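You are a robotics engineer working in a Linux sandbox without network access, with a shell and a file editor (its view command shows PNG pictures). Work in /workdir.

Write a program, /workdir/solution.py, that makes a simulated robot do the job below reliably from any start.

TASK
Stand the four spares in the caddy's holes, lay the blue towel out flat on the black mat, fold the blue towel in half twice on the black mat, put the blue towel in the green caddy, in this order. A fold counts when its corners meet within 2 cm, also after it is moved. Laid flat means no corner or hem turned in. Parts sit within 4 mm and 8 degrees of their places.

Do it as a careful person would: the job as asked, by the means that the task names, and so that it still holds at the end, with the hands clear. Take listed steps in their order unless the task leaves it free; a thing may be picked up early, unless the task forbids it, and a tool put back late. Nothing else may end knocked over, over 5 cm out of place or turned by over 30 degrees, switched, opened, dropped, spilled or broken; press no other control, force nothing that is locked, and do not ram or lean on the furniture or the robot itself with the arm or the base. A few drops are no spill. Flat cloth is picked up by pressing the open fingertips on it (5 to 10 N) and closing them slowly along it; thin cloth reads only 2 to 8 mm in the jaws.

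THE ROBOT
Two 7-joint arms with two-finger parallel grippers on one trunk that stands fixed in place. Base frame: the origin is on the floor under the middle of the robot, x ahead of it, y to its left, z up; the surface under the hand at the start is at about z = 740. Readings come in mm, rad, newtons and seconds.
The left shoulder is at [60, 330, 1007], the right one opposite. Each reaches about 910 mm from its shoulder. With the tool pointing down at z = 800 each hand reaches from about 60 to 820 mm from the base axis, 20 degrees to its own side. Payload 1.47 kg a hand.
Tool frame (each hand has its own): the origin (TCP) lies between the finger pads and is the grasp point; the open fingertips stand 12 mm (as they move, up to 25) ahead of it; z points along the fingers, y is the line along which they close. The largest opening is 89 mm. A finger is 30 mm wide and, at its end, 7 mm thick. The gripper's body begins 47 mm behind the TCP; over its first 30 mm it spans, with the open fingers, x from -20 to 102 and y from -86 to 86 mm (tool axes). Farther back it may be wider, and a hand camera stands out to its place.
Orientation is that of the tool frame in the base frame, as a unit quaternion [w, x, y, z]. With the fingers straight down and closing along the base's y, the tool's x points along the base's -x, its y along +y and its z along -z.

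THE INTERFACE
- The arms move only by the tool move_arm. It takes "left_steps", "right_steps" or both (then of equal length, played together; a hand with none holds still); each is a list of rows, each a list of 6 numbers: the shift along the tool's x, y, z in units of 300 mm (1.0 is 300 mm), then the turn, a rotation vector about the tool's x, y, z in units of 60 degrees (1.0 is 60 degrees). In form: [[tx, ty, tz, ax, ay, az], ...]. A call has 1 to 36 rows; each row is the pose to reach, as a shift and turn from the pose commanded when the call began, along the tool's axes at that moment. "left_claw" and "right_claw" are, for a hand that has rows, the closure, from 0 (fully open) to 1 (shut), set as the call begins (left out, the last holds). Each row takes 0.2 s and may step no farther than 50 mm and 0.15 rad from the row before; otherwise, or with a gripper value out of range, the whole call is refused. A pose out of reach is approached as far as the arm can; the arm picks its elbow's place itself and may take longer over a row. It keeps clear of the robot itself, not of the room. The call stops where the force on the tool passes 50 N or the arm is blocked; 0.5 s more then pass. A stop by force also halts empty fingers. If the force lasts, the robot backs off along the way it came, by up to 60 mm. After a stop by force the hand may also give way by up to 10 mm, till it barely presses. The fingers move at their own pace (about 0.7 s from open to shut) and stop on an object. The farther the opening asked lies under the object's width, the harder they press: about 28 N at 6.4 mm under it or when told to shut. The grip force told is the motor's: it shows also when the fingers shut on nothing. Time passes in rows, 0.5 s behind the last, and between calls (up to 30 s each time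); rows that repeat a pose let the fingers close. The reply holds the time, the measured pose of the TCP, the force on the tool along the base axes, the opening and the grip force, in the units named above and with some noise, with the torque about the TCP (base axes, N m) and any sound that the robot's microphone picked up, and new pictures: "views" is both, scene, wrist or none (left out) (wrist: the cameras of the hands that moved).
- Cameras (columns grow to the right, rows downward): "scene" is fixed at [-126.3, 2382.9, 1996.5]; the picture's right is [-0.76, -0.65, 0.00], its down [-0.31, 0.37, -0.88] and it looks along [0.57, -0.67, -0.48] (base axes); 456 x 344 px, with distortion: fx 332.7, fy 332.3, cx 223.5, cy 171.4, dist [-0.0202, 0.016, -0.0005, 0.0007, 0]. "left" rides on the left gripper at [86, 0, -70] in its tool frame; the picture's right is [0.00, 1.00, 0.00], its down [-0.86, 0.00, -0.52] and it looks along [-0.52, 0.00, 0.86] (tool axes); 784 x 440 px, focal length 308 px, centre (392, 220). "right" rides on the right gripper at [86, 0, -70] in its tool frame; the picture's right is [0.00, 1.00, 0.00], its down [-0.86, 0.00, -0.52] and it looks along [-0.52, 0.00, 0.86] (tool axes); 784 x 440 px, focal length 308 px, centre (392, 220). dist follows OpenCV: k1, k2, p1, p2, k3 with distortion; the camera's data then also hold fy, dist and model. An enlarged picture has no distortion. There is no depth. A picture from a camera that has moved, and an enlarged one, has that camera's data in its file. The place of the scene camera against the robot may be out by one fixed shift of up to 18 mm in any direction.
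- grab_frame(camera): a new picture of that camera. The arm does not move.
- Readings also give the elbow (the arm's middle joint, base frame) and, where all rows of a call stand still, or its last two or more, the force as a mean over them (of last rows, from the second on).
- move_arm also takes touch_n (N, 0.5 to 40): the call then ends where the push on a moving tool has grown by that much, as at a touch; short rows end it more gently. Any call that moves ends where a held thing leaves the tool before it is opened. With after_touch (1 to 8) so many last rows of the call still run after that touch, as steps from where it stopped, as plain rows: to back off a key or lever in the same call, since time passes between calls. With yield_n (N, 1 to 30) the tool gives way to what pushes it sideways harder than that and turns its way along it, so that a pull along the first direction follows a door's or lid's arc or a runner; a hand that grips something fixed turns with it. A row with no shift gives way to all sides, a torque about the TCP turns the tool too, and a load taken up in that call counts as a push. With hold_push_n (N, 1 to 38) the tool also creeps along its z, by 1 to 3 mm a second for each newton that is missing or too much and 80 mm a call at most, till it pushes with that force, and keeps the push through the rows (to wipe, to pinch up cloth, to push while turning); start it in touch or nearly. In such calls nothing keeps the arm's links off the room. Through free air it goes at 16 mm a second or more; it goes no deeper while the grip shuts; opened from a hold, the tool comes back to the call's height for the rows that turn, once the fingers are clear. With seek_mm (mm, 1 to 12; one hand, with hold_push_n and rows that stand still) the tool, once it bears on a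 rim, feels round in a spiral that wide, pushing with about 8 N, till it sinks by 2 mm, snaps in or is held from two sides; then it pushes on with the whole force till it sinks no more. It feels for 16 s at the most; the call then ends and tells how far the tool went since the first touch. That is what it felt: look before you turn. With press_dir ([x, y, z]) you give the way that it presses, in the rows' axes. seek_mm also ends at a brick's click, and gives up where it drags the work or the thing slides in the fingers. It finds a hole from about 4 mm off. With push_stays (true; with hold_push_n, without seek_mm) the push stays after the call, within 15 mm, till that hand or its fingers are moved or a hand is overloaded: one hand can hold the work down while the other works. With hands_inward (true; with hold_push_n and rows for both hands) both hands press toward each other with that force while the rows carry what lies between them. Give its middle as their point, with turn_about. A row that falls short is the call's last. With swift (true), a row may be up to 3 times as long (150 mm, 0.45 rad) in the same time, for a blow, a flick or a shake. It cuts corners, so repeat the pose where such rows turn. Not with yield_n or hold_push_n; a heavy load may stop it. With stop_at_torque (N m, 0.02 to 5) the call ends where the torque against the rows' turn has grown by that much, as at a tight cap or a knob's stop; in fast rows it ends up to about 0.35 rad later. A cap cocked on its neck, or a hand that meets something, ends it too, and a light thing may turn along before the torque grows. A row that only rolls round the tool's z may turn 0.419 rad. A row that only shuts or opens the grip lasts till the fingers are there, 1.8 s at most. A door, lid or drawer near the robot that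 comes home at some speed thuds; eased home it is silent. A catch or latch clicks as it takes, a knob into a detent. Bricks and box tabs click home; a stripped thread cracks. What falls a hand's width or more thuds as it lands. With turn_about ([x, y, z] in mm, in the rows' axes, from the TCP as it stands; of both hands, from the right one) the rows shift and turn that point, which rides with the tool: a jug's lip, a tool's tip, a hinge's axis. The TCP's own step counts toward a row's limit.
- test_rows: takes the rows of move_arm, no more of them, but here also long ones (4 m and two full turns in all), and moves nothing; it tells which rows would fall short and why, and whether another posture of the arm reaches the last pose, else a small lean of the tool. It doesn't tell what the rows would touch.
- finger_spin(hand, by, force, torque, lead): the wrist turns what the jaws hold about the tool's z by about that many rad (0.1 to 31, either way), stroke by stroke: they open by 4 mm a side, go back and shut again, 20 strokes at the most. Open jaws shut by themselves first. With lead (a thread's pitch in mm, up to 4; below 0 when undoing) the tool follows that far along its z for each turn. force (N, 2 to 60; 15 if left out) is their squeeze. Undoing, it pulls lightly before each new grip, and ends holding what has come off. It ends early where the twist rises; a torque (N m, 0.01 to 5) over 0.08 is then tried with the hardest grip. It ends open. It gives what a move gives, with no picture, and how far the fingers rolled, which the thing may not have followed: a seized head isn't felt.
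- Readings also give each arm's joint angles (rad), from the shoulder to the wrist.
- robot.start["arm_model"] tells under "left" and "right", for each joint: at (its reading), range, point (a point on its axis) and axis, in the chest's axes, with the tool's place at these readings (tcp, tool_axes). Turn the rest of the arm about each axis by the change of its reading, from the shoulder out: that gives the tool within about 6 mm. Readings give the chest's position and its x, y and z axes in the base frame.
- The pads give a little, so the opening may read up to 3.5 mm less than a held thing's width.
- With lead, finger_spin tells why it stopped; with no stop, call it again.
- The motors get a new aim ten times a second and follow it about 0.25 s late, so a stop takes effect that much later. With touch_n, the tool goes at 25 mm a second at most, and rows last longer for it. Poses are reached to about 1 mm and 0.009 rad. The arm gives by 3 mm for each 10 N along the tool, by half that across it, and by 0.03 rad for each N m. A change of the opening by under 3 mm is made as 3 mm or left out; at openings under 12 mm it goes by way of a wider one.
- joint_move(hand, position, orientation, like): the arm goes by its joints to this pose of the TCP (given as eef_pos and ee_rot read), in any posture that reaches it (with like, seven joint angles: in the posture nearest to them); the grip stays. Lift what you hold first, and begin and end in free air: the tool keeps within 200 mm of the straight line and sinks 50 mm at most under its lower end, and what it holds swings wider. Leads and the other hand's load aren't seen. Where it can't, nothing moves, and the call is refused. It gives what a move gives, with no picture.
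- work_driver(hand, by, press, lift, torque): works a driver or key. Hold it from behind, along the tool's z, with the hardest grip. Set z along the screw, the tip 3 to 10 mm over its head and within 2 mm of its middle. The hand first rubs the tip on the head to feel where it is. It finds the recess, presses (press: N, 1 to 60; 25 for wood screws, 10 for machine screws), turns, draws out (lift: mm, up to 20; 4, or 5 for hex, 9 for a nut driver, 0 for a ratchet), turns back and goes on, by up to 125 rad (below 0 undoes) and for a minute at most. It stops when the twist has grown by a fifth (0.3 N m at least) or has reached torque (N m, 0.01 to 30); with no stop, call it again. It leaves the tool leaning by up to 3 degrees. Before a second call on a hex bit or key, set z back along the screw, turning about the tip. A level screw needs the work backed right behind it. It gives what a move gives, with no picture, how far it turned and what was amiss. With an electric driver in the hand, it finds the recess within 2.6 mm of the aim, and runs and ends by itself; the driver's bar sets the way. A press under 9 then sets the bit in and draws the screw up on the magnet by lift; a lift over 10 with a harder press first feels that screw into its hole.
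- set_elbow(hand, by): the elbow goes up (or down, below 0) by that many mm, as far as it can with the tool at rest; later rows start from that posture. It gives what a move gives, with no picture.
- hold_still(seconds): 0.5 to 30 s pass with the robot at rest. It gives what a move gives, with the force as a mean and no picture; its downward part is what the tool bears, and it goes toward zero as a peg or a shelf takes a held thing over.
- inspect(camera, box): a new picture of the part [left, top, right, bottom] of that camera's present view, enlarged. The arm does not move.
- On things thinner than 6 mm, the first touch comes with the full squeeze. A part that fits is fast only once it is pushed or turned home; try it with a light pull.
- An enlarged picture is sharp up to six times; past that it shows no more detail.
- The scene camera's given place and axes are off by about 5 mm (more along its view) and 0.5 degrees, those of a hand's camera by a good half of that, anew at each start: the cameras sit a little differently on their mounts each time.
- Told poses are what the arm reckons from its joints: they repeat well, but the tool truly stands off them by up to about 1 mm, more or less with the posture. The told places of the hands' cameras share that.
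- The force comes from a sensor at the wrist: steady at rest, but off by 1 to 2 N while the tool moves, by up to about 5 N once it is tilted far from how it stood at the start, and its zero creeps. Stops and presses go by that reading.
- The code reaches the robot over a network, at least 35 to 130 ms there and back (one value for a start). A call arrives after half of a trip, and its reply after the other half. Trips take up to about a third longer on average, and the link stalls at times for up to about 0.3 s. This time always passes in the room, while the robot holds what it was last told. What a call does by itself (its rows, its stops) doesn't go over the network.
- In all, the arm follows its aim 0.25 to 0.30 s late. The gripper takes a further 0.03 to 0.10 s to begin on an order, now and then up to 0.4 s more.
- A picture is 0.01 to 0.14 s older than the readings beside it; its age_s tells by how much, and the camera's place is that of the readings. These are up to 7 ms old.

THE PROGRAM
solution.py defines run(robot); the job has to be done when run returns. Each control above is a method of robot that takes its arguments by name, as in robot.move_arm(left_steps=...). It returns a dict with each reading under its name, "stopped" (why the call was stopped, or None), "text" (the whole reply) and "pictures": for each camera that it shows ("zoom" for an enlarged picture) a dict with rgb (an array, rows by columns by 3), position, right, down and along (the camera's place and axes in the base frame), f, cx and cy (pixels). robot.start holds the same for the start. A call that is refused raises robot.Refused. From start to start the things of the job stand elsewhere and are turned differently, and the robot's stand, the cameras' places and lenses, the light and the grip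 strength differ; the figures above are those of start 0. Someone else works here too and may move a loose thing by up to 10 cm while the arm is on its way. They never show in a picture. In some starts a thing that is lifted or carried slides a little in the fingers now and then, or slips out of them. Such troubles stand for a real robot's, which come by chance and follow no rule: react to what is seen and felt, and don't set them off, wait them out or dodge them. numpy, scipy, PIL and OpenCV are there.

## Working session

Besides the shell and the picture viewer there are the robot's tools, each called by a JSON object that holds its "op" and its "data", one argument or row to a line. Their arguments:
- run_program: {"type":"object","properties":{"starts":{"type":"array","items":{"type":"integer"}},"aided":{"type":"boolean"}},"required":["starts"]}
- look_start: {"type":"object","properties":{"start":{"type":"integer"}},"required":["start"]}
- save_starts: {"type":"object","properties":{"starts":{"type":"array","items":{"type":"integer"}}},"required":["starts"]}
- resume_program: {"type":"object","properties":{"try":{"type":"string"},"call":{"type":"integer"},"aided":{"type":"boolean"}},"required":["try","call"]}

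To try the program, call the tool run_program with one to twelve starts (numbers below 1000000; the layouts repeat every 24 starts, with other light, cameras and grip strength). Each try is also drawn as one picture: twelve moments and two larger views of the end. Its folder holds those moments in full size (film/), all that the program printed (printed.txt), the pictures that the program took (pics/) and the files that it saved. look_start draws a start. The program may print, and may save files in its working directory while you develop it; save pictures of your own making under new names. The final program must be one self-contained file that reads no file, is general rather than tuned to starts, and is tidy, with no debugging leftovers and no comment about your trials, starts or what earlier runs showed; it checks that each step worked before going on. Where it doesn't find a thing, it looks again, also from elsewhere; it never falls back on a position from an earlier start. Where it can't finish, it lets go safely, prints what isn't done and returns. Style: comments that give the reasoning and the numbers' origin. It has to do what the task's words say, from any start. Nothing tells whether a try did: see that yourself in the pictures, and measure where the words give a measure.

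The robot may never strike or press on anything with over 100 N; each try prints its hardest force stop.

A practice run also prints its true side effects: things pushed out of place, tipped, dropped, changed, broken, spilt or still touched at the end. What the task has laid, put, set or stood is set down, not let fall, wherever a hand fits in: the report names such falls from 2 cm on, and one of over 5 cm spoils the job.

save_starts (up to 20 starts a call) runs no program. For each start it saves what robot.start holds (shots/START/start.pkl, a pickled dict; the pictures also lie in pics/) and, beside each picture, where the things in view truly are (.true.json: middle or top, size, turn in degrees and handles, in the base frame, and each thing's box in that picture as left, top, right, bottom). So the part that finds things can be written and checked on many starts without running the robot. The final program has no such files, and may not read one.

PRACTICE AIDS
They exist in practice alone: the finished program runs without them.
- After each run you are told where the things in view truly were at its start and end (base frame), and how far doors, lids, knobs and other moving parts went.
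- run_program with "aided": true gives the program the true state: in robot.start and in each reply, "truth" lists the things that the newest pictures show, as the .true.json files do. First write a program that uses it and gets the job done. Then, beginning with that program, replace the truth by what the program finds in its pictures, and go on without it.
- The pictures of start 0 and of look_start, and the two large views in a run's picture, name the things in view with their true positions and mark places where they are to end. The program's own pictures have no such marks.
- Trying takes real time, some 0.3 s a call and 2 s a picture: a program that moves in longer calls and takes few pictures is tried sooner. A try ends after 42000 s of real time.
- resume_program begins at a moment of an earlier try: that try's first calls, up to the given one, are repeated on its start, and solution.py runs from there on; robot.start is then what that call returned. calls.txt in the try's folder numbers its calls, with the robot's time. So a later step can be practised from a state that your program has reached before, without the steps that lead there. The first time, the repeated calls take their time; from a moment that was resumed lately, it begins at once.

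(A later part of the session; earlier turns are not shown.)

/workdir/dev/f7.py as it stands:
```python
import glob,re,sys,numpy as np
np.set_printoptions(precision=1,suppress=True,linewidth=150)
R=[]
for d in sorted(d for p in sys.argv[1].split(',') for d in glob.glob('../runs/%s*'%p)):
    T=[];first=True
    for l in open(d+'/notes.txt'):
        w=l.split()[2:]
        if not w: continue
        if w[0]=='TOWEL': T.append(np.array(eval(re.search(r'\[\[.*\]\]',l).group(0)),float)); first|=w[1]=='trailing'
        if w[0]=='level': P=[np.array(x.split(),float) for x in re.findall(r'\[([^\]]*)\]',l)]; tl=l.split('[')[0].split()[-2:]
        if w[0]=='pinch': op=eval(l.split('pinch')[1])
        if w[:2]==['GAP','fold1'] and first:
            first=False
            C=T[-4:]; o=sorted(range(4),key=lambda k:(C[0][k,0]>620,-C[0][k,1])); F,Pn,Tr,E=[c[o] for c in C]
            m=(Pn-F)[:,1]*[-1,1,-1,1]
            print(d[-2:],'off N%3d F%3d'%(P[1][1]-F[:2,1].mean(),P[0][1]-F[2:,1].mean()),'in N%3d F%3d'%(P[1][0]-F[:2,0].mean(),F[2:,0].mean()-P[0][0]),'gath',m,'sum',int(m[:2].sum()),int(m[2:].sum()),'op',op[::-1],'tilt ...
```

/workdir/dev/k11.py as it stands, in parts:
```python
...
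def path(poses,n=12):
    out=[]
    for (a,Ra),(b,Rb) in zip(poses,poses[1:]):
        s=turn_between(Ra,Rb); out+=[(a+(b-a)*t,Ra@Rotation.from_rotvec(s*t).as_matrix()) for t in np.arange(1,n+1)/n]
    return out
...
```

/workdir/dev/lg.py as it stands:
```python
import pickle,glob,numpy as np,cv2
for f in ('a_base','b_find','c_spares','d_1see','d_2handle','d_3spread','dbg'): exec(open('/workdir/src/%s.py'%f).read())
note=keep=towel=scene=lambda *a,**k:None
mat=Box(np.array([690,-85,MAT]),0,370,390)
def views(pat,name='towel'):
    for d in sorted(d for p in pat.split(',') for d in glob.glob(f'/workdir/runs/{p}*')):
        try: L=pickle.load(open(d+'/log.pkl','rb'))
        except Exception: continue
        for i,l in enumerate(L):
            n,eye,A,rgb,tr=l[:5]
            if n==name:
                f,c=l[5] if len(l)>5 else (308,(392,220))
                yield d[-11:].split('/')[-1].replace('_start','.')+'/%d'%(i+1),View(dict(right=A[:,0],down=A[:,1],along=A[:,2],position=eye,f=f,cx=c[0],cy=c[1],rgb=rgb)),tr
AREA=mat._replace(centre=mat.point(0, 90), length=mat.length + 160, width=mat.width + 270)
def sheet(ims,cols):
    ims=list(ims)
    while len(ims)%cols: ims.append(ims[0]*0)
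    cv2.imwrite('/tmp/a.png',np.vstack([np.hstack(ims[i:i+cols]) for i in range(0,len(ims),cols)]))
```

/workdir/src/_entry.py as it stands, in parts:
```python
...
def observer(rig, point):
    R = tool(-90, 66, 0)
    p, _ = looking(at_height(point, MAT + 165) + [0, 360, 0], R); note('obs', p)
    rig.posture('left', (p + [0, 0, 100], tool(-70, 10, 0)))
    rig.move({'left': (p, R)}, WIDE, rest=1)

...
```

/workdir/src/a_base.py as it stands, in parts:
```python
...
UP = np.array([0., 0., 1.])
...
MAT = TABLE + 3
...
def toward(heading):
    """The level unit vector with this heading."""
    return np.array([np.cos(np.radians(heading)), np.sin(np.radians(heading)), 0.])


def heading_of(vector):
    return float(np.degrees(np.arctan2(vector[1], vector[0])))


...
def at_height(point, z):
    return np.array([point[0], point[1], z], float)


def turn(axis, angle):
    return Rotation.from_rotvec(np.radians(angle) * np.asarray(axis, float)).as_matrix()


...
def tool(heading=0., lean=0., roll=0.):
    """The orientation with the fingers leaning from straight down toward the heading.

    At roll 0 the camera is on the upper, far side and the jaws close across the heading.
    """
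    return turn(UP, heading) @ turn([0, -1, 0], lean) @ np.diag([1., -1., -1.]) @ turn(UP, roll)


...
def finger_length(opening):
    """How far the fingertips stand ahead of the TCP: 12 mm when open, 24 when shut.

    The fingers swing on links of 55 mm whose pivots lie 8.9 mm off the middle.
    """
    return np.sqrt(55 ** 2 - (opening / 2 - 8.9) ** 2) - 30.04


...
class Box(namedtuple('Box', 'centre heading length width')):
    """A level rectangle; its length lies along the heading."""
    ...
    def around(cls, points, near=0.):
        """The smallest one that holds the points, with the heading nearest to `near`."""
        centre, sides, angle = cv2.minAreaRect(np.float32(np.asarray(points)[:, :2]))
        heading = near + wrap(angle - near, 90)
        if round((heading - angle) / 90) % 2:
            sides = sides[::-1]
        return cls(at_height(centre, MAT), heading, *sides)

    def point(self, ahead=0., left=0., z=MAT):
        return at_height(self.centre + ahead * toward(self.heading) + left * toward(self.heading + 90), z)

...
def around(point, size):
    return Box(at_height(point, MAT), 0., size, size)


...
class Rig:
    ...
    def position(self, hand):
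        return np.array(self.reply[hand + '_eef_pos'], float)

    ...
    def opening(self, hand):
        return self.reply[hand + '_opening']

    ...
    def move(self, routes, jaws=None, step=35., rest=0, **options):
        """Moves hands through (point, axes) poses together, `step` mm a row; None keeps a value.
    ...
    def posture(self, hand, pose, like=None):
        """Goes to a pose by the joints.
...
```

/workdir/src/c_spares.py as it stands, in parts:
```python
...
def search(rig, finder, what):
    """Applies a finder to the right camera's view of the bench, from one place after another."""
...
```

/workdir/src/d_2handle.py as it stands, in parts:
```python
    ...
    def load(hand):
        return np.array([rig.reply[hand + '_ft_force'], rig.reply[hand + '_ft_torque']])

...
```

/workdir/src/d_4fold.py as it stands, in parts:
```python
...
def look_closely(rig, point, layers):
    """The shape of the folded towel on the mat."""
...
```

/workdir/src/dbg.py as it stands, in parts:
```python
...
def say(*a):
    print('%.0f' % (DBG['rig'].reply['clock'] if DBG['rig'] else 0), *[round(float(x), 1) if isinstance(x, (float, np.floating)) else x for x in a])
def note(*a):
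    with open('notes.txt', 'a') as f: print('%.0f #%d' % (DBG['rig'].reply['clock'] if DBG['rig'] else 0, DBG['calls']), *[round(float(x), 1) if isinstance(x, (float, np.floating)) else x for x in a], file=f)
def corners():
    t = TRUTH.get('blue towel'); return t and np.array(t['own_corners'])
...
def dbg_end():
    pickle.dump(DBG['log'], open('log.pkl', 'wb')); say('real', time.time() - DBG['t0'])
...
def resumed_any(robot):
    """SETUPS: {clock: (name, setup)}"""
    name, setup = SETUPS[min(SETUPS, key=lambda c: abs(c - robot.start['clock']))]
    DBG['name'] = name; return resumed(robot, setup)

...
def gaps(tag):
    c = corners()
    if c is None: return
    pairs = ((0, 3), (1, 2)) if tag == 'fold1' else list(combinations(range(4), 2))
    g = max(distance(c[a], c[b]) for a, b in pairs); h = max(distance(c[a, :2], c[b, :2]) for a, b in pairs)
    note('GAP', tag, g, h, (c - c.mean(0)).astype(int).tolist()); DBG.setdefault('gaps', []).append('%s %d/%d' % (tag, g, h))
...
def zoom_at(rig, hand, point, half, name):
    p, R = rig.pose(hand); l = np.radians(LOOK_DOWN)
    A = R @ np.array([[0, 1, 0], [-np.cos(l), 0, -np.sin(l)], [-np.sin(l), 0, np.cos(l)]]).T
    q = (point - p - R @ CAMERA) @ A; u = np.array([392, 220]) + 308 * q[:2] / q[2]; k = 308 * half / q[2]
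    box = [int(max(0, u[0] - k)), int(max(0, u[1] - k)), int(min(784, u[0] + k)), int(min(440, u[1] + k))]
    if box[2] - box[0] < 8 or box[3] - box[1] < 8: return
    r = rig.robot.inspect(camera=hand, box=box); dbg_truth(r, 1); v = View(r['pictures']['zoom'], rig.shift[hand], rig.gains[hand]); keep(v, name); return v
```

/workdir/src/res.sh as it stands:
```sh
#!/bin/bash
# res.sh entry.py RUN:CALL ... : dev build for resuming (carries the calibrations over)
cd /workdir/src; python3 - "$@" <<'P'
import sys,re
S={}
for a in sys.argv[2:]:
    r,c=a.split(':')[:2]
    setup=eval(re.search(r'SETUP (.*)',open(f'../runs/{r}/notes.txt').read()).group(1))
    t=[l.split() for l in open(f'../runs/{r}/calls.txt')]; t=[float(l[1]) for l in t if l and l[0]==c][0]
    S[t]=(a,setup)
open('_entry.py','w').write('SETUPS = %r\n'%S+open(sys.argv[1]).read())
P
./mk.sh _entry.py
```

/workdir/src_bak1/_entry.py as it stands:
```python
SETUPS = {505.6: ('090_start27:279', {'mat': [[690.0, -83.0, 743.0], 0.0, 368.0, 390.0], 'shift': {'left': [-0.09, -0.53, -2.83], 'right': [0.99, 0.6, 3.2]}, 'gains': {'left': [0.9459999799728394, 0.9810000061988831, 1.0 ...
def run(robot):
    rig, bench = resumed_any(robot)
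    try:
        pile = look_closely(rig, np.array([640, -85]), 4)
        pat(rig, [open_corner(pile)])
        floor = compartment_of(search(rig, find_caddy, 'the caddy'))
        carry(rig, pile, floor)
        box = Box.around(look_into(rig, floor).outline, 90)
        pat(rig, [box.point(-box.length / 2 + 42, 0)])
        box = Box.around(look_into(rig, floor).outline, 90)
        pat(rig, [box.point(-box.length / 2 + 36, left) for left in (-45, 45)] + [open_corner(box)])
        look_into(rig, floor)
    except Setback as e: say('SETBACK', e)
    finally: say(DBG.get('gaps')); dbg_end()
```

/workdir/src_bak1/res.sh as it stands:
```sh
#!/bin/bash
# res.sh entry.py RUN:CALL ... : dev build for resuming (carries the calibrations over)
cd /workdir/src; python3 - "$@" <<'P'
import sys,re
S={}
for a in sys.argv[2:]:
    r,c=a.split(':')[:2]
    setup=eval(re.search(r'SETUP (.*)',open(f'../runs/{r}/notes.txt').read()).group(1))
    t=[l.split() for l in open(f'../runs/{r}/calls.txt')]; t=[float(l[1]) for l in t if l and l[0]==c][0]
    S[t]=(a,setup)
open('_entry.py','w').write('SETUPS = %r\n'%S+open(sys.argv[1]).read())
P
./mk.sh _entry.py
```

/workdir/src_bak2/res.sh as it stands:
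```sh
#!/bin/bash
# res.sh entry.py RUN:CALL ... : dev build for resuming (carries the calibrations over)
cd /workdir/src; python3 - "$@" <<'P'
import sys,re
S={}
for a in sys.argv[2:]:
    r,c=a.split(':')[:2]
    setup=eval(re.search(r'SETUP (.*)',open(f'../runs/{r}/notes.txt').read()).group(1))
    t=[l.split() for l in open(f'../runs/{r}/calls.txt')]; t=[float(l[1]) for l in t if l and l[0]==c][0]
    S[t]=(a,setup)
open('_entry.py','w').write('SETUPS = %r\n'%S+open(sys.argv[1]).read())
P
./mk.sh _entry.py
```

{"op": "run_program", "data": {
  "starts": [60,61,62,63,64,65,66,67,68,69,70,71],
  "aided": true
}}

```text
start 60: the program ran to its end; ended at 984 s after 527 calls; force stops 0; side effects: none; picture: runs/100_start60/film.png
truly, at the start (base frame, mm): grease pot middle [648.0, -10.0, 770.0], turned -77.0 degrees; oil phial middle [664.0, -164.0, 785.0], turned -119.0 degrees; plug carton middle [730.0, -109.0, 780.0], turned -80.0 degrees; tube spanner middle [748.0, -243.0, 778.0], turned -121.0 degrees; blue towel middle [727.0, 218.0, 759.0], its own corners [[699.0, 221.0, 741.0], [672.0, 152.0, 765.0], [665.0, 182.0, 772.0], [830.0, 277.0, 741.0]], 23% lying open; black mat top [690.0, -85.0, 743.0], turned -90.0 degrees; green caddy top [648.0, -405.0, 744.0], turned -90.0 degrees; green caddy middle [675.0, -405.0, 757.0], turned -90.0 degrees
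truly, at the end (base frame, mm): grease pot middle [796.0, -342.0, 771.0], turned -86.0 degrees; oil phial middle [795.0, -391.0, 786.0], turned -128.0 degrees; plug carton middle [795.0, -433.0, 781.0], turned -90.0 degrees; tube spanner middle [795.0, -474.0, 779.0], turned -140.0 degrees; blue towel middle [618.0, -29.0, 748.0], its own corners [[542.0, 74.0, 745.0], [718.0, 12.0, 744.0], [696.0, 18.0, 744.0], [469.0, 16.0, 738.0]], 50% lying open; black mat top [690.0, -85.0, 743.0], turned -90.0 degrees; green caddy middle [675.0, -405.0, 757.0], turned -90.0 degrees
Trying again: a move was stopped (stopped in row 1 (left hand): the held thing left the tool; the commanded pose is now the measured one).
Trying again: the halves would not match.
Giving up: the towel would not stay folded. Not done: folding the towel twice, putting the towel in the caddy.
984 [24, 25, 52, 49, 40, 47, 49, 59, 77, 89, 104, 89, 104] ['fold1 31/31']
984 real 2235.4

start 61: the program ran to its end; ended at 976 s after 501 calls; force stops 0; side effects: none; picture: runs/100_start61/film.png
truly, at the start (base frame, mm): grease pot middle [549.0, -110.0, 770.0], turned -76.0 degrees; oil phial middle [658.0, -90.0, 785.0], turned -52.0 degrees; plug carton middle [740.0, -156.0, 780.0], turned -106.0 degrees; tube spanner middle [743.0, -228.0, 778.0], turned -115.0 degrees; blue towel middle [727.0, 218.0, 759.0], its own corners [[699.0, 221.0, 741.0], [672.0, 152.0, 765.0], [665.0, 182.0, 772.0], [830.0, 277.0, 741.0]], 23% lying open; black mat top [690.0, -85.0, 743.0], turned -90.0 degrees; green caddy top [648.0, -405.0, 744.0], turned -90.0 degrees; green caddy middle [675.0, -405.0, 757.0], turned -90.0 degrees
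truly, at the end (base frame, mm): grease pot middle [796.0, -341.0, 771.0], turned -87.0 degrees; oil phial middle [796.0, -391.0, 786.0], turned -63.0 degrees; plug carton middle [794.0, -433.0, 781.0], turned -90.0 degrees; tube spanner middle [796.0, -475.0, 779.0], turned -135.0 degrees; blue towel middle [620.0, -17.0, 746.0], its own corners [[520.0, -211.0, 747.0], [718.0, -170.0, 753.0], [718.0, 173.0, 745.0], [479.0, 110.0, 748.0]], 89% lying open; black mat top [690.0, -85.0, 743.0], turned -90.0 degrees; green caddy top [648.0, -405.0, 744.0], turned -90.0 degrees; green caddy middle [675.0, -405.0, 757.0], turned -90.0 degrees
Trying again: the left hand did not reach [ 523. -300.  790.].
Trying again: the left hand did not reach [ 531. -297.  790.].
Giving up: the towel would not lie flat. Not done: laying the towel flat, folding the towel twice, putting the towel in the caddy.
976 [24, 34, 43, 48, 84, 83, 90, 99, 87, 90, 75, 65, 89, 73, 63, 24, 34, 49] None
976 real 2449.5

start 62: the program ran to its end; ended at 562 s after 367 calls; force stops 0; side effects: none; picture: runs/100_start62/film.png
truly, at the start (base frame, mm): grease pot middle [602.0, -81.0, 770.0], turned -89.0 degrees; oil phial middle [722.0, -229.0, 785.0], turned -69.0 degrees; plug carton middle [634.0, -165.0, 780.0], turned -53.0 degrees; tube spanner middle [594.0, -220.0, 778.0], turned -66.0 degrees; blue towel middle [727.0, 218.0, 759.0], its own corners [[699.0, 221.0, 741.0], [672.0, 152.0, 765.0], [665.0, 182.0, 772.0], [830.0, 277.0, 741.0]], 23% lying open; black mat top [690.0, -85.0, 743.0], turned -90.0 degrees; green caddy top [648.0, -405.0, 744.0], turned -90.0 degrees
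truly, at the end (base frame, mm): grease pot middle [795.0, -341.0, 771.0], turned -99.0 degrees; oil phial middle [795.0, -390.0, 786.0], turned -69.0 degrees; plug carton middle [795.0, -434.0, 781.0], turned -90.0 degrees; tube spanner middle [638.0, -275.0, 754.0], turned -175.0 degrees; blue towel middle [727.0, 218.0, 759.0], its own corners [[699.0, 221.0, 741.0], [672.0, 152.0, 765.0], [665.0, 182.0, 772.0], [830.0, 277.0, 741.0]], 23% lying open; black mat top [690.0, -85.0, 743.0], turned -90.0 degrees; green caddy top [648.0, -405.0, 744.0], turned -90.0 degrees; green caddy middle [675.0, -405.0, 757.0], turned -90.0 degrees
Trying again: a move was stopped (stopped in row 5 (right hand): the held thing left the tool; the commanded pose is now the measured one).
Trying again: the tube spanner is no longer where it was.
Trying again: the tube spanner is no longer where it was.
Trying again: the tube spanner is no longer where it was.
Trying again: the tube spanner is no longer where it was.
Trying again: the tube spanner is no longer where it was.
Trying again: the tube spanner is no longer where it was.
Trying again: the tube spanner is no longer where it was.
Trying again: the tube spanner is no longer where it was.
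Trying again: no spare with an empty hole is to be seen.
Trying again: the tube spanner is no longer where it was.
Trying again: the tube spanner is no longer where it was.
Trying again: the tube spanner is no longer where it was.
Trying again: the tube spanner is no longer where it was.
Trying again: the tube spanner is no longer where it was.
Trying again: no spare with an empty hole is to be seen.
Trying again: no spare with an empty hole is to be seen.
Trying again: the tube spanner is no longer where it was.
Trying again: the tube spanner is no longer where it was.
Trying again: the tube spanner is no longer where it was.
Trying again: the tube spanner is no longer where it was.
Giving up: the tube spanner could not be seated. Not done: standing the spares in the caddy, laying the towel flat, folding the towel twice, putting the towel in the caddy.
562 None None
562 real 531.3

start 63: the program ran to its end; ended at 991 s after 499 calls; force stops 0; side effects: none; picture: runs/100_start63/film.png
truly, at the start (base frame, mm): grease pot middle [712.0, -32.0, 770.0], turned -89.0 degrees; oil phial middle [611.0, -135.0, 785.0], turned -79.0 degrees; plug carton middle [726.0, -142.0, 780.0], turned -99.0 degrees; tube spanner middle [703.0, -223.0, 778.0], turned -125.0 degrees; blue towel middle [727.0, 218.0, 759.0], its own corners [[699.0, 221.0, 741.0], [672.0, 152.0, 765.0], [665.0, 182.0, 772.0], [830.0, 277.0, 741.0]], 23% lying open; black mat top [690.0, -85.0, 743.0], turned -90.0 degrees; green caddy top [648.0, -405.0, 744.0], turned -90.0 degrees; green caddy middle [675.0, -405.0, 757.0], turned -90.0 degrees
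truly, at the end (base frame, mm): grease pot middle [796.0, -342.0, 771.0], turned -101.0 degrees; oil phial middle [795.0, -392.0, 786.0], turned -85.0 degrees; plug carton middle [794.0, -435.0, 781.0], turned -89.0 degrees; tube spanner middle [795.0, -476.0, 779.0], turned -146.0 degrees; blue towel middle [645.0, -81.0, 745.0], its own corners [[773.0, -259.0, 749.0], [544.0, -254.0, 752.0], [520.0, 97.0, 745.0], [774.0, 94.0, 744.0]], 98% lying open; black mat top [690.0, -85.0, 743.0], turned -90.0 degrees; green caddy top [648.0, -406.0, 744.0], turned -90.0 degrees; green caddy middle [675.0, -406.0, 757.0], turned -90.0 degrees
Trying again: the plug carton does not stand in its hole.
Giving up: the towel would not lie flat. Not done: laying the towel flat, folding the towel twice, putting the towel in the caddy.
991 [24, 36, 39, 46, 69, 66, 74, 80, 81, 80, 80, 51, 72, 79, 35, 47, 49, 79] None
991 real 2635.6

start 64: the program ran to its end; ended at 779 s after 455 calls; force stops 0; side effects: none; picture: runs/100_start64/film.png
truly, at the start (base frame, mm): grease pot middle [586.0, -29.0, 770.0], turned -60.0 degrees; oil phial middle [626.0, -98.0, 785.0], turned -75.0 degrees; plug carton middle [687.0, -224.0, 780.0], turned -81.0 degrees; tube spanner middle [734.0, -140.0, 778.0], turned -128.0 degrees; blue towel middle [727.0, 218.0, 759.0], its own corners [[699.0, 221.0, 741.0], [672.0, 152.0, 765.0], [665.0, 182.0, 772.0], [830.0, 277.0, 741.0]], 23% lying open; black mat top [690.0, -85.0, 743.0], turned -90.0 degrees; green caddy top [648.0, -405.0, 744.0], turned -90.0 degrees
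truly, at the end (base frame, mm): grease pot middle [795.0, -340.0, 771.0], turned -70.0 degrees; oil phial middle [796.0, -390.0, 786.0], turned -84.0 degrees; plug carton middle [795.0, -434.0, 781.0], turned -90.0 degrees; tube spanner middle [795.0, -474.0, 779.0], turned -158.0 degrees; blue towel middle [660.0, -400.0, 751.0], its own corners [[594.0, -325.0, 756.0], [589.0, -332.0, 749.0], [595.0, -316.0, 745.0], [596.0, -324.0, 756.0]], 25% lying open; black mat top [690.0, -85.0, 743.0], turned -90.0 degrees; green caddy top [648.0, -405.0, 744.0], turned -90.0 degrees; green caddy middle [675.0, -405.0, 757.0], turned -90.0 degrees
Trying again: the left hand has no cloth in it.
The job is done.
779 [23, 29, 23, 34, 33, 25, 19, 37, 50, 79, 103] ['fold1 34/28', 'fold1 20/6', 'fold2 16/13', 'pile(11) 13/11', 'fold2 13/11', 'in 23/21', 'caddy(12) 17/17', 'in 17/17']
779 real 1990.9

start 65: the program ran to its end; ended at 542 s after 316 calls; force stops 0; side effects: none; picture: runs/100_start65/film.png
truly, at the start (base frame, mm): grease pot middle [589.0, -27.0, 770.0], turned -93.0 degrees; oil phial middle [714.0, -96.0, 785.0], turned -78.0 degrees; plug carton middle [695.0, -189.0, 780.0], turned -120.0 degrees; tube spanner middle [689.0, -240.0, 778.0], turned -114.0 degrees; blue towel middle [727.0, 218.0, 759.0], its own corners [[699.0, 221.0, 741.0], [672.0, 152.0, 765.0], [665.0, 182.0, 772.0], [830.0, 277.0, 741.0]], 23% lying open; black mat top [690.0, -85.0, 743.0], turned -90.0 degrees; green caddy top [648.0, -405.0, 744.0], turned -90.0 degrees; green caddy middle [675.0, -405.0, 757.0], turned -90.0 degrees
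truly, at the end (base frame, mm): grease pot middle [795.0, -342.0, 771.0], turned -103.0 degrees; oil phial middle [796.0, -391.0, 786.0], turned -88.0 degrees; plug carton middle [795.0, -433.0, 781.0], turned -90.0 degrees; tube spanner middle [795.0, -474.0, 779.0], turned 167.0 degrees; blue towel middle [577.0, -69.0, 743.0], its own corners [[461.0, 21.0, 728.0], [712.0, 3.0, 744.0], [709.0, 4.0, 746.0], [459.0, 20.0, 730.0]], 47% lying open; black mat top [690.0, -85.0, 743.0], turned -90.0 degrees; green caddy top [648.0, -405.0, 744.0], turned -90.0 degrees; green caddy middle [675.0, -405.0, 757.0], turned -90.0 degrees
Trying again: the side at the edge could not be gripped.
Giving up: the towel would not stay folded. Not done: folding the towel twice, putting the towel in the caddy.
542 [24, 27, 42, 73, 58, 88, 104] ['fold1 46/46', 'fold1 4/4']
542 real 1177.2

start 66: the program ran to its end; ended at 571 s after 348 calls; force stops 0; side effects: none; picture: runs/100_start66/film.png
truly, at the start (base frame, mm): grease pot middle [747.0, -139.0, 770.0], turned -97.0 degrees; oil phial middle [660.0, -145.0, 785.0], turned -76.0 degrees; plug carton middle [686.0, -212.0, 780.0], turned -85.0 degrees; tube spanner middle [609.0, -142.0, 778.0], turned -120.0 degrees; blue towel middle [727.0, 218.0, 759.0], its own corners [[699.0, 221.0, 741.0], [672.0, 152.0, 765.0], [665.0, 182.0, 772.0], [830.0, 277.0, 741.0]], 23% lying open; black mat top [690.0, -85.0, 743.0], turned -90.0 degrees; green caddy top [648.0, -405.0, 744.0], turned -90.0 degrees
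truly, at the end (base frame, mm): grease pot middle [796.0, -341.0, 771.0], turned -87.0 degrees; oil phial middle [795.0, -390.0, 786.0], turned -86.0 degrees; plug carton middle [796.0, -434.0, 781.0], turned -90.0 degrees; tube spanner middle [795.0, -474.0, 779.0], turned -151.0 degrees; blue towel middle [648.0, -416.0, 750.0], its own corners [[559.0, -357.0, 746.0], [560.0, -359.0, 752.0], [641.0, -473.0, 765.0], [575.0, -341.0, 745.0]], 26% lying open; black mat top [690.0, -85.0, 743.0], turned -90.0 degrees; green caddy top [648.0, -405.0, 744.0], turned -90.0 degrees; green caddy middle [675.0, -405.0, 757.0], turned -90.0 degrees
Trying again: the grease pot is not between the fingers.
The job is done.
571 [24, 31, 56, 86, 105] ['fold1 61/60', 'fold1 26/25', 'fold2 148/145', 'pile(25) 148/146', 'fold2 148/146', 'in 148/147', 'caddy(24) 148/147', 'in 148/147']
571 real 1205.5

start 67: the program ran to its end; ended at 737 s after 421 calls; force stops 0; side effects: none; picture: runs/100_start67/film.png
truly, at the start (base frame, mm): grease pot middle [679.0, -54.0, 770.0], turned -61.0 degrees; oil phial middle [674.0, -121.0, 785.0], turned -125.0 degrees; plug carton middle [685.0, -195.0, 780.0], turned -120.0 degrees; tube spanner middle [608.0, -235.0, 778.0], turned -90.0 degrees; blue towel middle [727.0, 218.0, 759.0], its own corners [[699.0, 221.0, 741.0], [672.0, 152.0, 765.0], [665.0, 182.0, 772.0], [830.0, 277.0, 741.0]], 23% lying open; green caddy top [648.0, -405.0, 744.0], turned -90.0 degrees; green caddy middle [675.0, -405.0, 757.0], turned -90.0 degrees
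truly, at the end (base frame, mm): grease pot middle [796.0, -339.0, 771.0], turned -41.0 degrees; oil phial middle [795.0, -390.0, 786.0], turned -136.0 degrees; plug carton middle [795.0, -432.0, 781.0], turned 179.0 degrees; tube spanner middle [793.0, -473.0, 779.0], turned -110.0 degrees; blue towel middle [646.0, -380.0, 750.0], its own corners [[584.0, -317.0, 745.0], [567.0, -311.0, 768.0], [564.0, -313.0, 769.0], [574.0, -327.0, 745.0]], 26% lying open; black mat top [690.0, -85.0, 743.0], turned -90.0 degrees; green caddy top [648.0, -402.0, 744.0], turned -91.0 degrees; green caddy middle [675.0, -402.0, 757.0], turned -91.0 degrees
The job is done.
737 [23, 31, 65, 64, 57, 54, 87, 104] ['fold1 32/32', 'fold1 9/5', 'fold2 19/12', 'pile(9) 11/5', 'fold2 11/5', 'in 24/23', 'caddy(25) 31/20', 'in 31/20']
737 real 1779.6

start 68: the program ran to its end; ended at 719 s after 412 calls; force stops 0; side effects: none; picture: runs/100_start68/film.png
truly, at the start (base frame, mm): grease pot middle [593.0, -143.0, 770.0], turned -111.0 degrees; oil phial middle [715.0, -130.0, 785.0], turned -65.0 degrees; plug carton middle [743.0, -186.0, 780.0], turned -61.0 degrees; tube spanner middle [590.0, -204.0, 778.0], turned -57.0 degrees; blue towel middle [727.0, 218.0, 759.0], its own corners [[699.0, 221.0, 741.0], [672.0, 152.0, 765.0], [665.0, 182.0, 772.0], [830.0, 277.0, 741.0]], 23% lying open; black mat top [690.0, -85.0, 743.0], turned -90.0 degrees; green caddy top [648.0, -405.0, 744.0], turned -90.0 degrees
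truly, at the end (base frame, mm): grease pot middle [796.0, -342.0, 771.0], turned -122.0 degrees; oil phial middle [796.0, -391.0, 786.0], turned -79.0 degrees; plug carton middle [794.0, -434.0, 781.0], turned -90.0 degrees; tube spanner middle [794.0, -474.0, 779.0], turned -87.0 degrees; blue towel middle [658.0, -393.0, 749.0], its own corners [[582.0, -326.0, 758.0], [574.0, -337.0, 746.0], [580.0, -322.0, 747.0], [592.0, -316.0, 752.0]], 27% lying open; black mat top [690.0, -85.0, 743.0], turned -90.0 degrees; green caddy top [648.0, -405.0, 744.0], turned -90.0 degrees; green caddy middle [675.0, -405.0, 757.0], turned -90.0 degrees
Trying again: a move was stopped (stopped in row 5 (right hand): the held thing left the tool; the commanded pose is now the measured one).
Trying again: a move was stopped (stopped in row 3 (right hand): the held thing left the tool; the commanded pose is now the measured one).
Trying again: the right hand has no cloth in it.
The job is done.
719 [24, 36, 26, 33, 53, 89, 104] ['fold1 31/30', 'fold1 11/6', 'fold2 17/16', 'pile(22) 23/22', 'fold2 23/22', 'in 31/30', 'caddy(15) 28/27', 'in 28/27']
719 real 1489.4

start 69: the program ran to its end; ended at 998 s after 545 calls; force stops 0; side effects: none; picture: runs/100_start69/film.png
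truly, at the start (base frame, mm): grease pot middle [597.0, -22.0, 770.0], turned -73.0 degrees; oil phial middle [684.0, -98.0, 785.0], turned -107.0 degrees; plug carton middle [639.0, -207.0, 780.0], turned -96.0 degrees; tube spanner middle [749.0, -205.0, 778.0], turned -53.0 degrees; blue towel middle [727.0, 218.0, 759.0], its own corners [[699.0, 221.0, 741.0], [672.0, 152.0, 765.0], [665.0, 182.0, 772.0], [830.0, 277.0, 741.0]], 23% lying open; black mat top [690.0, -85.0, 743.0], turned -90.0 degrees; green caddy top [648.0, -405.0, 744.0], turned -90.0 degrees
truly, at the end (base frame, mm): grease pot middle [796.0, -341.0, 771.0], turned -83.0 degrees; oil phial middle [795.0, -391.0, 786.0], turned -116.0 degrees; plug carton middle [795.0, -433.0, 781.0], turned -90.0 degrees; tube spanner middle [796.0, -474.0, 779.0], turned -83.0 degrees; blue towel middle [650.0, -405.0, 749.0], its own corners [[564.0, -352.0, 753.0], [566.0, -345.0, 750.0], [563.0, -348.0, 750.0], [574.0, -337.0, 747.0]], 25% lying open; black mat top [690.0, -85.0, 743.0], turned -90.0 degrees; green caddy top [648.0, -405.0, 744.0], turned -90.0 degrees; green caddy middle [675.0, -405.0, 757.0], turned -90.0 degrees
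The job is done.
998 [24, 31, 28, 60, 72, 53, 46, 56, 47, 43, 83, 103, 87, 104] ['fold1 31/28', 'fold1 14/12', 'fold2 13/11', 'pile(13) 14/13', 'fold2 14/13', 'in 24/23', 'caddy(20) 19/18', 'in 19/18']
998 real 2305.4

start 70: the program ran to its end; ended at 1165 s after 613 calls; force stops 0; side effects: none; picture: runs/100_start70/film.png
truly, at the start (base frame, mm): grease pot middle [664.0, -43.0, 770.0], turned -50.0 degrees; oil phial middle [722.0, -187.0, 785.0], turned -96.0 degrees; plug carton middle [649.0, -165.0, 780.0], turned -115.0 degrees; tube spanner middle [636.0, -214.0, 778.0], turned -108.0 degrees; blue towel middle [727.0, 218.0, 759.0], its own corners [[699.0, 221.0, 741.0], [672.0, 152.0, 765.0], [665.0, 182.0, 772.0], [830.0, 277.0, 741.0]], 23% lying open; black mat top [690.0, -85.0, 743.0], turned -90.0 degrees; green caddy top [648.0, -405.0, 744.0], turned -90.0 degrees
truly, at the end (base frame, mm): grease pot middle [795.0, -340.0, 771.0], turned -60.0 degrees; oil phial middle [794.0, -391.0, 786.0], turned -107.0 degrees; plug carton middle [795.0, -434.0, 781.0], turned -90.0 degrees; tube spanner middle [795.0, -475.0, 779.0], turned -179.0 degrees; blue towel middle [683.0, -83.0, 748.0], its own corners [[676.0, -284.0, 761.0], [614.0, -168.0, 761.0], [733.0, 124.0, 770.0], [586.0, 27.0, 752.0]], 50% lying open; black mat top [690.0, -85.0, 743.0], turned -90.0 degrees; green caddy top [648.0, -405.0, 744.0], turned -90.0 degrees; green caddy middle [675.0, -405.0, 757.0], turned -90.0 degrees
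Trying again: the left hand has no cloth in it.
Trying again: the right hand has no cloth in it.
Giving up: the towel would not lie flat. Not done: laying the towel flat, folding the towel twice, putting the towel in the caddy.
1165 [24, 30, 29, 30, 49, 88, 93, 105, 89, 104, 90, 105, 90, 103, 89, 105, 42, 43] None
1165 real 2508.7

start 71: the program ran to its end; ended at 531 s after 301 calls; force stops 0; side effects: none; picture: runs/100_start71/film.png
truly, at the start (base frame, mm): grease pot middle [605.0, -60.0, 770.0], turned -112.0 degrees; oil phial middle [683.0, -120.0, 785.0], turned -62.0 degrees; plug carton middle [679.0, -190.0, 780.0], turned -114.0 degrees; tube spanner middle [659.0, -234.0, 778.0], turned -102.0 degrees; blue towel middle [727.0, 218.0, 759.0], its own corners [[699.0, 221.0, 741.0], [672.0, 152.0, 765.0], [665.0, 182.0, 772.0], [830.0, 277.0, 741.0]], 23% lying open; black mat top [690.0, -85.0, 743.0], turned -90.0 degrees; green caddy top [648.0, -405.0, 744.0], turned -90.0 degrees; green caddy middle [675.0, -405.0, 757.0], turned -90.0 degrees
truly, at the end (base frame, mm): grease pot middle [796.0, -341.0, 771.0], turned -122.0 degrees; oil phial middle [795.0, -390.0, 786.0], turned -72.0 degrees; plug carton middle [796.0, -434.0, 781.0], turned -180.0 degrees; tube spanner middle [794.0, -475.0, 779.0], turned -172.0 degrees; blue towel middle [653.0, -395.0, 749.0], its own corners [[580.0, -317.0, 746.0], [577.0, -331.0, 753.0], [575.0, -331.0, 755.0], [570.0, -329.0, 747.0]], 27% lying open; black mat top [690.0, -85.0, 743.0], turned -90.0 degrees; green caddy top [648.0, -405.0, 744.0], turned -90.0 degrees; green caddy middle [675.0, -405.0, 757.0], turned -90.0 degrees
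The job is done.
530 [24, 28, 57, 85, 104] ['fold1 48/48', 'fold1 6/2', 'fold2 10/7', 'pile(10) 10/7', 'fold2 10/7', 'in 22/21', 'caddy(10) 17/15', 'in 17/15']
530 real 1121.6
```

```bash
cd /workdir/dev; cat > s2.py <<'E'
import glob,re,sys,numpy as np
def f(v): return '('+','.join('%d'%round(x) for x in v)+')'
def runs(pat): return sorted((d for p in pat.split(',') for d in glob.glob('../runs/%s*'%p)),key=lambda d:(d.split('_')[0],int(d.split('start')[-1])))
if __name__=='__main__':
 for d in runs(sys.argv[1]):
    out=[];two=False
    for l in open(d+'/notes.txt'):
        m=re.search(r'#(\d+) ST (.*) N .* (\[\[.*\]\])',l)
        if 'SETBACK' in l and out and two==(sys.argv[2]=='2'): out.append('!!'+l.split('SETBACK')[1][:40].strip())
        if not m: continue
        t,c=m.group(2),np.array(eval(m.group(3)))+.5
        if 'pile' in t: two=True
        if t=='flat': two=False; first=True; continue
        if two!=(sys.argv[2]=='2'): continue
        if t.startswith('pressed'): out.append('>'+f(np.array(t[9:-1].split(),float))); continue
        if t in('slid','stroked','ironing'): continue
        if t=='ironed': out.append('IRON'); continue
        if not two:
            if t.startswith('tips'):
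                p=np.array(eval(t.split(' ',2)[2])); e=p[0]-c[2]
                out.append(('#%s B%s '%(m.group(1),f(c[3]-[700,0,743])) if first else '')+'F%s'%f(c[2]-c[3])+('e'+f(e) if np.linalg.norm(e)>4 else '')); first=False
            if t.startswith('hems'):
                p=eval(t[5:]); out.append('N%s B2%s h%s'%(f(c[0]-c[1]),f(c[1]-[480,0,740]),f(p)))
        else:
            s=''.join(f(c[k]-c[3]) for k in (2,0,1))
            if t.startswith('tips'):
                p=np.array(eval(t.split(' ',2)[2])); e=p[0]-c[1]; out.append(t.split()[1]+s+('e'+f(e) if np.linalg.norm(e)>4 else ''))
            else: out.append(t+s+(' #%s B%s'%(m.group(1),f(c[3])) if t=='laid' else ''))
    if out: print(d.split('start')[-1],' | '.join(out))
E
python3 s2.py 100 1; echo; python3 s2.py 100 2; python3 f7.py 100
```

```text
60 #429 B(12,12,2) F(-9,-30,5)e(-22,5,12) | IRON | F(-6,-30,3)e(4,-4,6) | N(-3,-29,5) B2(-18,12,-14) h(-16,12) | >(-3,27) | F(-10,-5,2)e(-29,2,0) | >(42,2) | F(25,-21,1)e(-27,15,2) | N(42,38,16) B2(-22,12,-10) h(-24,22) | >(0,45) | F(28,-9,0)e(-19,12,8) | >(-12,-5) | F(23,-6,1)e(-24,8,0) | N(51,62,14) B2(-22,12,-10) h(1,30) | >(0,28) | F(25,-5,-1) | >(-27,6) | F(26,0,0)e(-54,-26,2) | >(57,23) | F(22,-5,0)e(-11,31,1) | !!the halves would not match
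64 #336 B(-2,8,6) F(5,-28,0)e(0,-16,-2) | N(14,-21,24) B2(-26,0,-26) h(-21,5) | >(-8,25) | F(3,-11,-2) | >(-6,13) | F(-1,1,2) | N(6,3,19) B2(-22,0,-28) h(4,5)
65 #255 B(14,6,2) F(1,-26,5) | N(2,-46,-4) B2(-18,22,-2) h(-23,22) | >(-5,44) | F(-4,6,5) | >(4,-8) | F(-3,3,2) | N(-2,-2,4) B2(-18,22,-6) h(20,22) | !!the side at the edge could not be gripp
66 #224 B(24,4,2) F(-20,-24,8) | N(-13,-59,-10) B2(-10,26,-2) h(-28,28) | >(-3,55) | F(-21,20,0) | >(21,-22) | F(-12,23,4) | N(-15,-5,-4) B2(6,36,2) h(33,36)
67 #282 B(4,14,2) F(2,-32,6) | N(4,-27,7) B2(-26,2,-18) h(-22,6) | >(-5,27) | F(-3,-6,8) | >(3,7) | F(-1,0,6)e(1,1,4) | N(-4,-3,8) B2(-20,4,-22) h(4,6)
68 #283 B(4,12,2) F(5,-30,6) | N(2,-27,5) B2(-20,8,-20) h(-18,11) | >(-8,28) | F(-4,0,11) | N(-6,-3,-1) B2(-14,10,-22) h(9,12)
69 #446 B(6,8,4) F(4,-26,1) | N(-6,-28,13) B2(-14,10,-20) h(-16,12) | >(-8,28) | F(-3,1,7) | N(-12,-4,6) B2(-10,10,-22) h(10,13)
71 #212 B(12,12,2) F(11,-47,0)e(1,-2,4) | N(13,-38,3) B2(-22,16,0) h(-24,17) | >(-15,39) | F(-2,-2,6) | N(-1,0,6) B2(-20,16,-8) h(16,17)

64 pile(1,-1,2)(-10,-8,10)(-6,-9,13) | IRON | pile(2,0,1)(-8,-6,8)(-4,-4,10) | scraped 20 9.3(3,-1,1)(-6,-5,7)(-2,-3,9) | turned(2,2,1)(-11,-8,5)(-15,-6,6) | on rim(0,3,1)(-3,-12,4)(-7,-14,4) | laid(-3,0,2)(-5,-17,8)(-9,-19,9) #422 B(588,-330,748) | caddy(-4,1,2)(-6,-16,9)(-10,-19,10) | >(10,19) | caddy(4,10,-2)(4,-2,6)(2,-3,7) | >(3,12) | caddy(6,16,-4)(7,8,7)(5,7,7)
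66 pile(-14,18,4)(-17,21,12)(-141,-37,29)e(124,60,-15) | IRON | pile(-13,16,1)(-14,22,7)(-141,-39,28)e(127,62,-23) | scraped 20 7.1(-12,17,1)(-13,22,7)(-117,-48,32) | turned(-20,-5,1)(-28,-5,7)(-5,-123,37) | on rim(-16,-14,0)(-21,-15,4)(60,-101,59) | laid(-16,-16,3)(-20,-19,10)(63,-111,27) #325 B(576,-340,746) | caddy(-16,-16,2)(-19,-19,9)(66,-132,20)e(-86,114,-13) | >(8,1) | caddy(-16,-16,1)(-15,-18,7)(66,-132,20)e(-82,115,-13)
67 pile(-1,-1,7)(-7,-6,10)(-11,-6,15) | IRON | pile(-2,0,5)(-7,-5,6)(-11,-3,10) | >(10,2) | pile(-1,0,4)(-1,-4,6)(-4,-3,10) | scraped 20 6.4(-1,0,4)(-3,-4,6)(-5,-3,10) | turned(-1,0,5)(-17,-11,4)(-22,-13,9) | on rim(-1,-1,4)(-7,-19,3)(-11,-22,6) | laid(-1,-1,5)(-8,-20,3)(-10,-21,7) #378 B(574,-328,746) | caddy(-1,-1,5)(-8,-19,3)(-10,-21,7) | >(13,21) | caddy(9,13,3)(6,1,5)(5,-1,9) | >(5,9) | caddy(11,14,0)(11,8,12)(10,6,13)e(-3,1,5) | IRON | caddy(10,10,0)(-7,16,23)(-10,14,24)e(-4,-2,2)
68 pile(-4,1,3)(6,-12,9)(-9,-7,10) | >(10,4) | pile(1,2,3)(13,-8,6)(-1,-3,8) | >(7,-5) | pile(6,-1,2)(19,-14,4)(5,-8,7) | >(-5,6) | pile(6,-1,1)(18,-13,6)(-1,-3,7) | scraped 20 10.0(6,-1,1)(18,-13,6)(-1,-3,7) | turned(4,3,2)(13,0,9)(-21,-8,4) | on rim(0,5,2)(8,9,9)(-10,-19,2) | laid(-2,2,3)(6,5,10)(-11,-20,2) #379 B(574,-336,748) | caddy(-2,2,3)(6,5,10)(-12,-20,2) | >(13,20) | caddy(5,13,1)(18,21,7)(1,1,3) | >(6,13) | caddy(6,15,1)(18,21,6)(8,11,12)
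69 pile(-4,3,0)(4,-4,-2)(-6,1,6) | >(7,-5) | pile(-4,3,1)(7,-5,-3)(-2,-1,6) | scraped 20 2.9(-4,3,1)(7,-5,-3)(-6,2,5) | turned(-5,-1,1)(7,2,-2)(-15,-4,3) | on rim(-3,-3,0)(4,6,-1)(-7,-14,3) | laid(-3,-3,0)(5,5,-1)(-7,-16,2) #522 B(566,-346,750) | caddy(-3,-3,0)(5,5,-1)(-8,-15,2) | >(7,12) | caddy(-3,-3,0)(8,8,-3)(-2,-7,3)
71 pile(-1,-2,2)(-4,-5,6)(-5,-5,8) | scraped 20 4.9(-1,-2,2)(-4,-5,3)(-3,-4,5) | turned(1,-1,2)(-16,-12,5)(-20,-10,7) | on rim(2,-1,2)(-3,-19,5)(-7,-19,6) | laid(2,0,1)(-3,-21,6)(-5,-20,8) #278 B(570,-328,746) | caddy(2,0,1)(-3,-21,6)(-6,-20,8) | >(10,20) | caddy(10,12,-1)(7,-2,6)(5,-2,8)
60 off N 16 F 18 in N 11 F 16 gath [14. 16. 13. 15.] sum 30 28 op [2.8, 2.8] tilt ['0.1', '0.0'] N [ -3. -29.] F [ -9. -30.] [703. 712.]
64 off N 14 F 17 in N  5 F 17 gath [14. 21. 18. 20.] sum 35 38 op [2.0, 2.3] tilt ['-1.4', '-0.4'] N [ 14. -21.] F [  5. -28.] [702. 697.]
65 off N 19 F 14 in N  7 F 12 gath [18.  9. 14. 20.] sum 27 34 op [2.4, 2.9] tilt ['0.0', '-0.2'] N [  2. -46.] F [  1. -26.] [715. 714.]
66 off N 21 F 17 in N 11 F 14 gath [24.  8. 15. 17.] sum 32 32 op [2.3, 2.3] tilt ['-0.1', '-0.0'] N [-13. -59.] F [-20. -24.] [704. 724.]
67 off N 17 F 18 in N 10 F 14 gath [10. 20. 16. 14.] sum 30 30 op [2.5, 2.5] tilt ['-0.6', '1.3'] N [  4. -27.] F [  2. -32.] [705. 703.]
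68 off N 18 F 19 in N 11 F  9 gath [10. 15. 12. 16.] sum 25 28 op [2.2, 2.2] tilt ['-0.1', '-0.6'] N [  2. -27.] F [  5. -30.] [709. 704.]
69 off N 18 F 16 in N  8 F 13 gath [12. 17. 15. 21.] sum 29 36 op [2.4, 2.4] tilt ['0.1', '-0.2'] N [ -6. -28.] F [  4. -26.] [709. 705.]
71 off N 19 F 20 in N  8 F 14 gath [14. 26. 25. 15.] sum 40 40 op [1.6, 2.4] tilt ['-0.8', '0.5'] N [ 13. -38.] F [ 11. -47.] [723. 712.]
```

```bash
cd /workdir/runs; for s in 71 68 67 64 69; do grep -H " floor " 100_start$s/notes.txt | cut -c1-60; done; grep -A3 -B1 "^25[3-6] " 100_start71/calls.txt; cd ../src; cat > x5.py <<'E'

def brush(rig, edge, inward, see, tilt=15, opening=50, path=((4, 0), (9, 10), (18, 20), (30, 26), (33, 10))):
    axes = turn(np.cross(inward, UP), tilt) @ tool(heading_of(inward) - 90)
    out = -np.sign(axes[:, 1] @ inward)
    def pose(ahead, up, o=opening):
        return at_height(edge + ahead * inward, z0 + up) - axes @ [0, out * o / 2, finger_length(o)], axes
    z0 = MAT + 7 * np.sin(np.radians(tilt))
    rig.move({'right': [pose(-10, 90), pose(-10, 20)]}, opening, rest=2)
    rig.move({'right': pose(-10, -3)}, step=2, touch_n=2)
    dz = rig.position('right')[2] - pose(0, 0)[0][2]; z0 += dz + 1.5; note('dz', dz, rig.reply['right_ft_force'])
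    rig.move({'right': pose(-9, 0)}); see('down')
    for p in path:
        rig.move({'right': pose(*p)}, step=3); see(str(p))
    for o in (35, 20, 0):
        rig.move({'right': pose(*path[-1], o)}, o, rest=2)
    see('shut %.1f' % rig.opening('right'))

def run(robot):
    rig, bench = resumed_any(robot)
    try:
        pile = Box.around(look_closely(rig, np.array([645., -80]), 4).outline)
        side = pile.point(-pile.length / 2); inward = toward(pile.heading)
        observer(rig, side)
        rig.posture('right', (pile.point(-60, 0, MAT + 150), tool(-90)))
        def see(tag): zoom_at(rig, 'left', side + [20, 0, 16], 44, tag); gaps(tag)
        brush(rig, side, inward, see)
        rig.move({'right': (at_height(rig.position('right') - 45 * inward, MAT + 44), tool(pile.heading - 90))}, step=10); see('pulled')
        say(rig.opening('right'), (corners() - corners().mean(0)).round().tolist())
    except Setback as e: say('SETBACK', e)
    finally: say(DBG.get('gaps')); dbg_end()
E
```

```text
100_start71/notes.txt:454 #258 floor Box(centre=array([ 644.
100_start68/notes.txt:622 #359 floor Box(centre=array([ 647.
100_start67/notes.txt:629 #358 floor Box(centre=array([ 645.
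100_start64/notes.txt:689 #402 floor Box(centre=array([ 645.
100_start69/notes.txt:928 #502 floor Box(centre=array([ 648.
252 447.4 s joint_move
253 448.7 s move_arm
254 448.8 s inspect
255 450.4 s move_arm
256 450.5 s inspect
257 454.4 s move_arm
258 454.6 s grab_frame
259 455.5 s joint_move
```

```bash
cd /workdir/src; ./res.sh x5.py 100_start71:258 100_start68:359 100_start67:358 100_start64:402 100_start69:502
```

```text
(no output)
```

{"op": "resume_program", "data": {
  "try": "100_start71",
  "call": 258,
  "aided": true
}}

```text
start 71: the program crashed; ended at 460 s after 4 calls; force stops 0; side effects: none; picture: runs/101_start71/film.png
truly, at the start (base frame, mm): grease pot middle [605.0, -60.0, 770.0], turned -112.0 degrees; oil phial middle [683.0, -120.0, 785.0], turned -62.0 degrees; plug carton middle [679.0, -190.0, 780.0], turned -114.0 degrees; tube spanner middle [659.0, -234.0, 778.0], turned -102.0 degrees; blue towel middle [727.0, 218.0, 759.0], its own corners [[699.0, 221.0, 741.0], [672.0, 152.0, 765.0], [665.0, 182.0, 772.0], [830.0, 277.0, 741.0]], 23% lying open; black mat top [690.0, -85.0, 743.0], turned -90.0 degrees; green caddy top [648.0, -405.0, 744.0], turned -90.0 degrees; green caddy middle [675.0, -405.0, 757.0], turned -90.0 degrees
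truly, at the end (base frame, mm): grease pot middle [796.0, -341.0, 771.0], turned -122.0 degrees; oil phial middle [795.0, -390.0, 786.0], turned -72.0 degrees; plug carton middle [796.0, -434.0, 781.0], turned -180.0 degrees; tube spanner middle [794.0, -475.0, 779.0], turned -172.0 degrees; blue towel middle [646.0, -71.0, 748.0], its own corners [[711.0, 10.0, 747.0], [708.0, 7.0, 751.0], [707.0, 7.0, 753.0], [712.0, 12.0, 745.0]], 26% lying open; black mat top [690.0, -85.0, 743.0], turned -90.0 degrees; green caddy top [648.0, -405.0, 744.0], turned -90.0 degrees; green caddy middle [675.0, -405.0, 757.0], turned -90.0 degrees
459 ['fold2 10/7']
459 real 1136.3
Traceback (most recent call last):
  File "solution.py", line 2135, in run
    observer(rig, side)
    ^^^^^^^^
NameError: name 'observer' is not defined
```

{"op": "resume_program", "data": {
  "try": "100_start68",
  "call": 359,
  "aided": true
}}

```text
start 68: the program crashed; ended at 626 s after 4 calls; force stops 0; side effects: none; picture: runs/102_start68/film.png
truly, at the start (base frame, mm): grease pot middle [593.0, -143.0, 770.0], turned -111.0 degrees; oil phial middle [715.0, -130.0, 785.0], turned -65.0 degrees; plug carton middle [743.0, -186.0, 780.0], turned -61.0 degrees; tube spanner middle [590.0, -204.0, 778.0], turned -57.0 degrees; blue towel middle [727.0, 218.0, 759.0], its own corners [[699.0, 221.0, 741.0], [672.0, 152.0, 765.0], [665.0, 182.0, 772.0], [830.0, 277.0, 741.0]], 23% lying open; black mat top [690.0, -85.0, 743.0], turned -90.0 degrees; green caddy top [648.0, -405.0, 744.0], turned -90.0 degrees
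truly, at the end (base frame, mm): grease pot middle [796.0, -342.0, 771.0], turned -122.0 degrees; oil phial middle [796.0, -391.0, 786.0], turned -79.0 degrees; plug carton middle [794.0, -434.0, 781.0], turned -90.0 degrees; tube spanner middle [794.0, -474.0, 779.0], turned -87.0 degrees; blue towel middle [645.0, -71.0, 748.0], its own corners [[702.0, 11.0, 752.0], [703.0, 14.0, 745.0], [709.0, 13.0, 746.0], [721.0, 1.0, 751.0]], 26% lying open; black mat top [690.0, -85.0, 743.0], turned -90.0 degrees; green caddy top [648.0, -405.0, 744.0], turned -90.0 degrees; green caddy middle [675.0, -405.0, 757.0], turned -90.0 degrees
625 ['fold2 23/22']
625 real 1566.9
Traceback (most recent call last):
  File "solution.py", line 2135, in run
    observer(rig, side)
    ^^^^^^^^
NameError: name 'observer' is not defined
```

```bash
cd /workdir/dev; cat > zq.py <<'E'
import sys,re
from lg import *
# zq.py RUNS cols size [regex]: square zooms
ims=[];S=int(sys.argv[3])
for d in sorted(d for p in sys.argv[1].split(',') for d in glob.glob(f'/workdir/runs/{p}*')):
    for i,(n,eye,A,rgb,tr,(f,c)) in enumerate(pickle.load(open(d+'/log.pkl','rb'))):
        if n in('close','towel','in') or (len(sys.argv)>4 and not re.search(sys.argv[4],n)): continue
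        h=rgb.shape[0]; r=cv2.resize((255*(rgb[h//8:,:,::-1]/255)**0.7).astype(np.uint8),(S,S*7//8),interpolation=cv2.INTER_AREA)
        cv2.putText(r,'%s %s'%(d.split('/')[-1].replace('_start','.'),n),(5,14),0,0.45,(0,255,255)); ims.append(r)
sheet(ims,int(sys.argv[2]))
E
python3 zq.py 101,102 4 400
```

```text
Traceback (most recent call last):
  File "/workdir/dev/zq.py", line 10, in <module>
    sheet(ims,int(sys.argv[2]))
    ~~~~~^^^^^^^^^^^^^^^^^^^^^^
  File "/workdir/dev/lg.py", line 18, in sheet
    cv2.imwrite('/tmp/a.png',np.vstack([np.hstack(ims[i:i+cols]) for i in range(0,len(ims),cols)]))
                             ~~~~~~~~~^^^^^^^^^^^^^^^^^^^^^^^^^^^^^^^^^^^^^^^^^^^^^^^^^^^^^^^^^^^^
    return _nx.concatenate(arrs, 0, dtype=dtype, casting=casting)
           ~~~~~~~~~~~~~~~^^^^^^^^^^^^^^^^^^^^^^^^^^^^^^^^^^^^^^^
ValueError: need at least one array to concatenate
```

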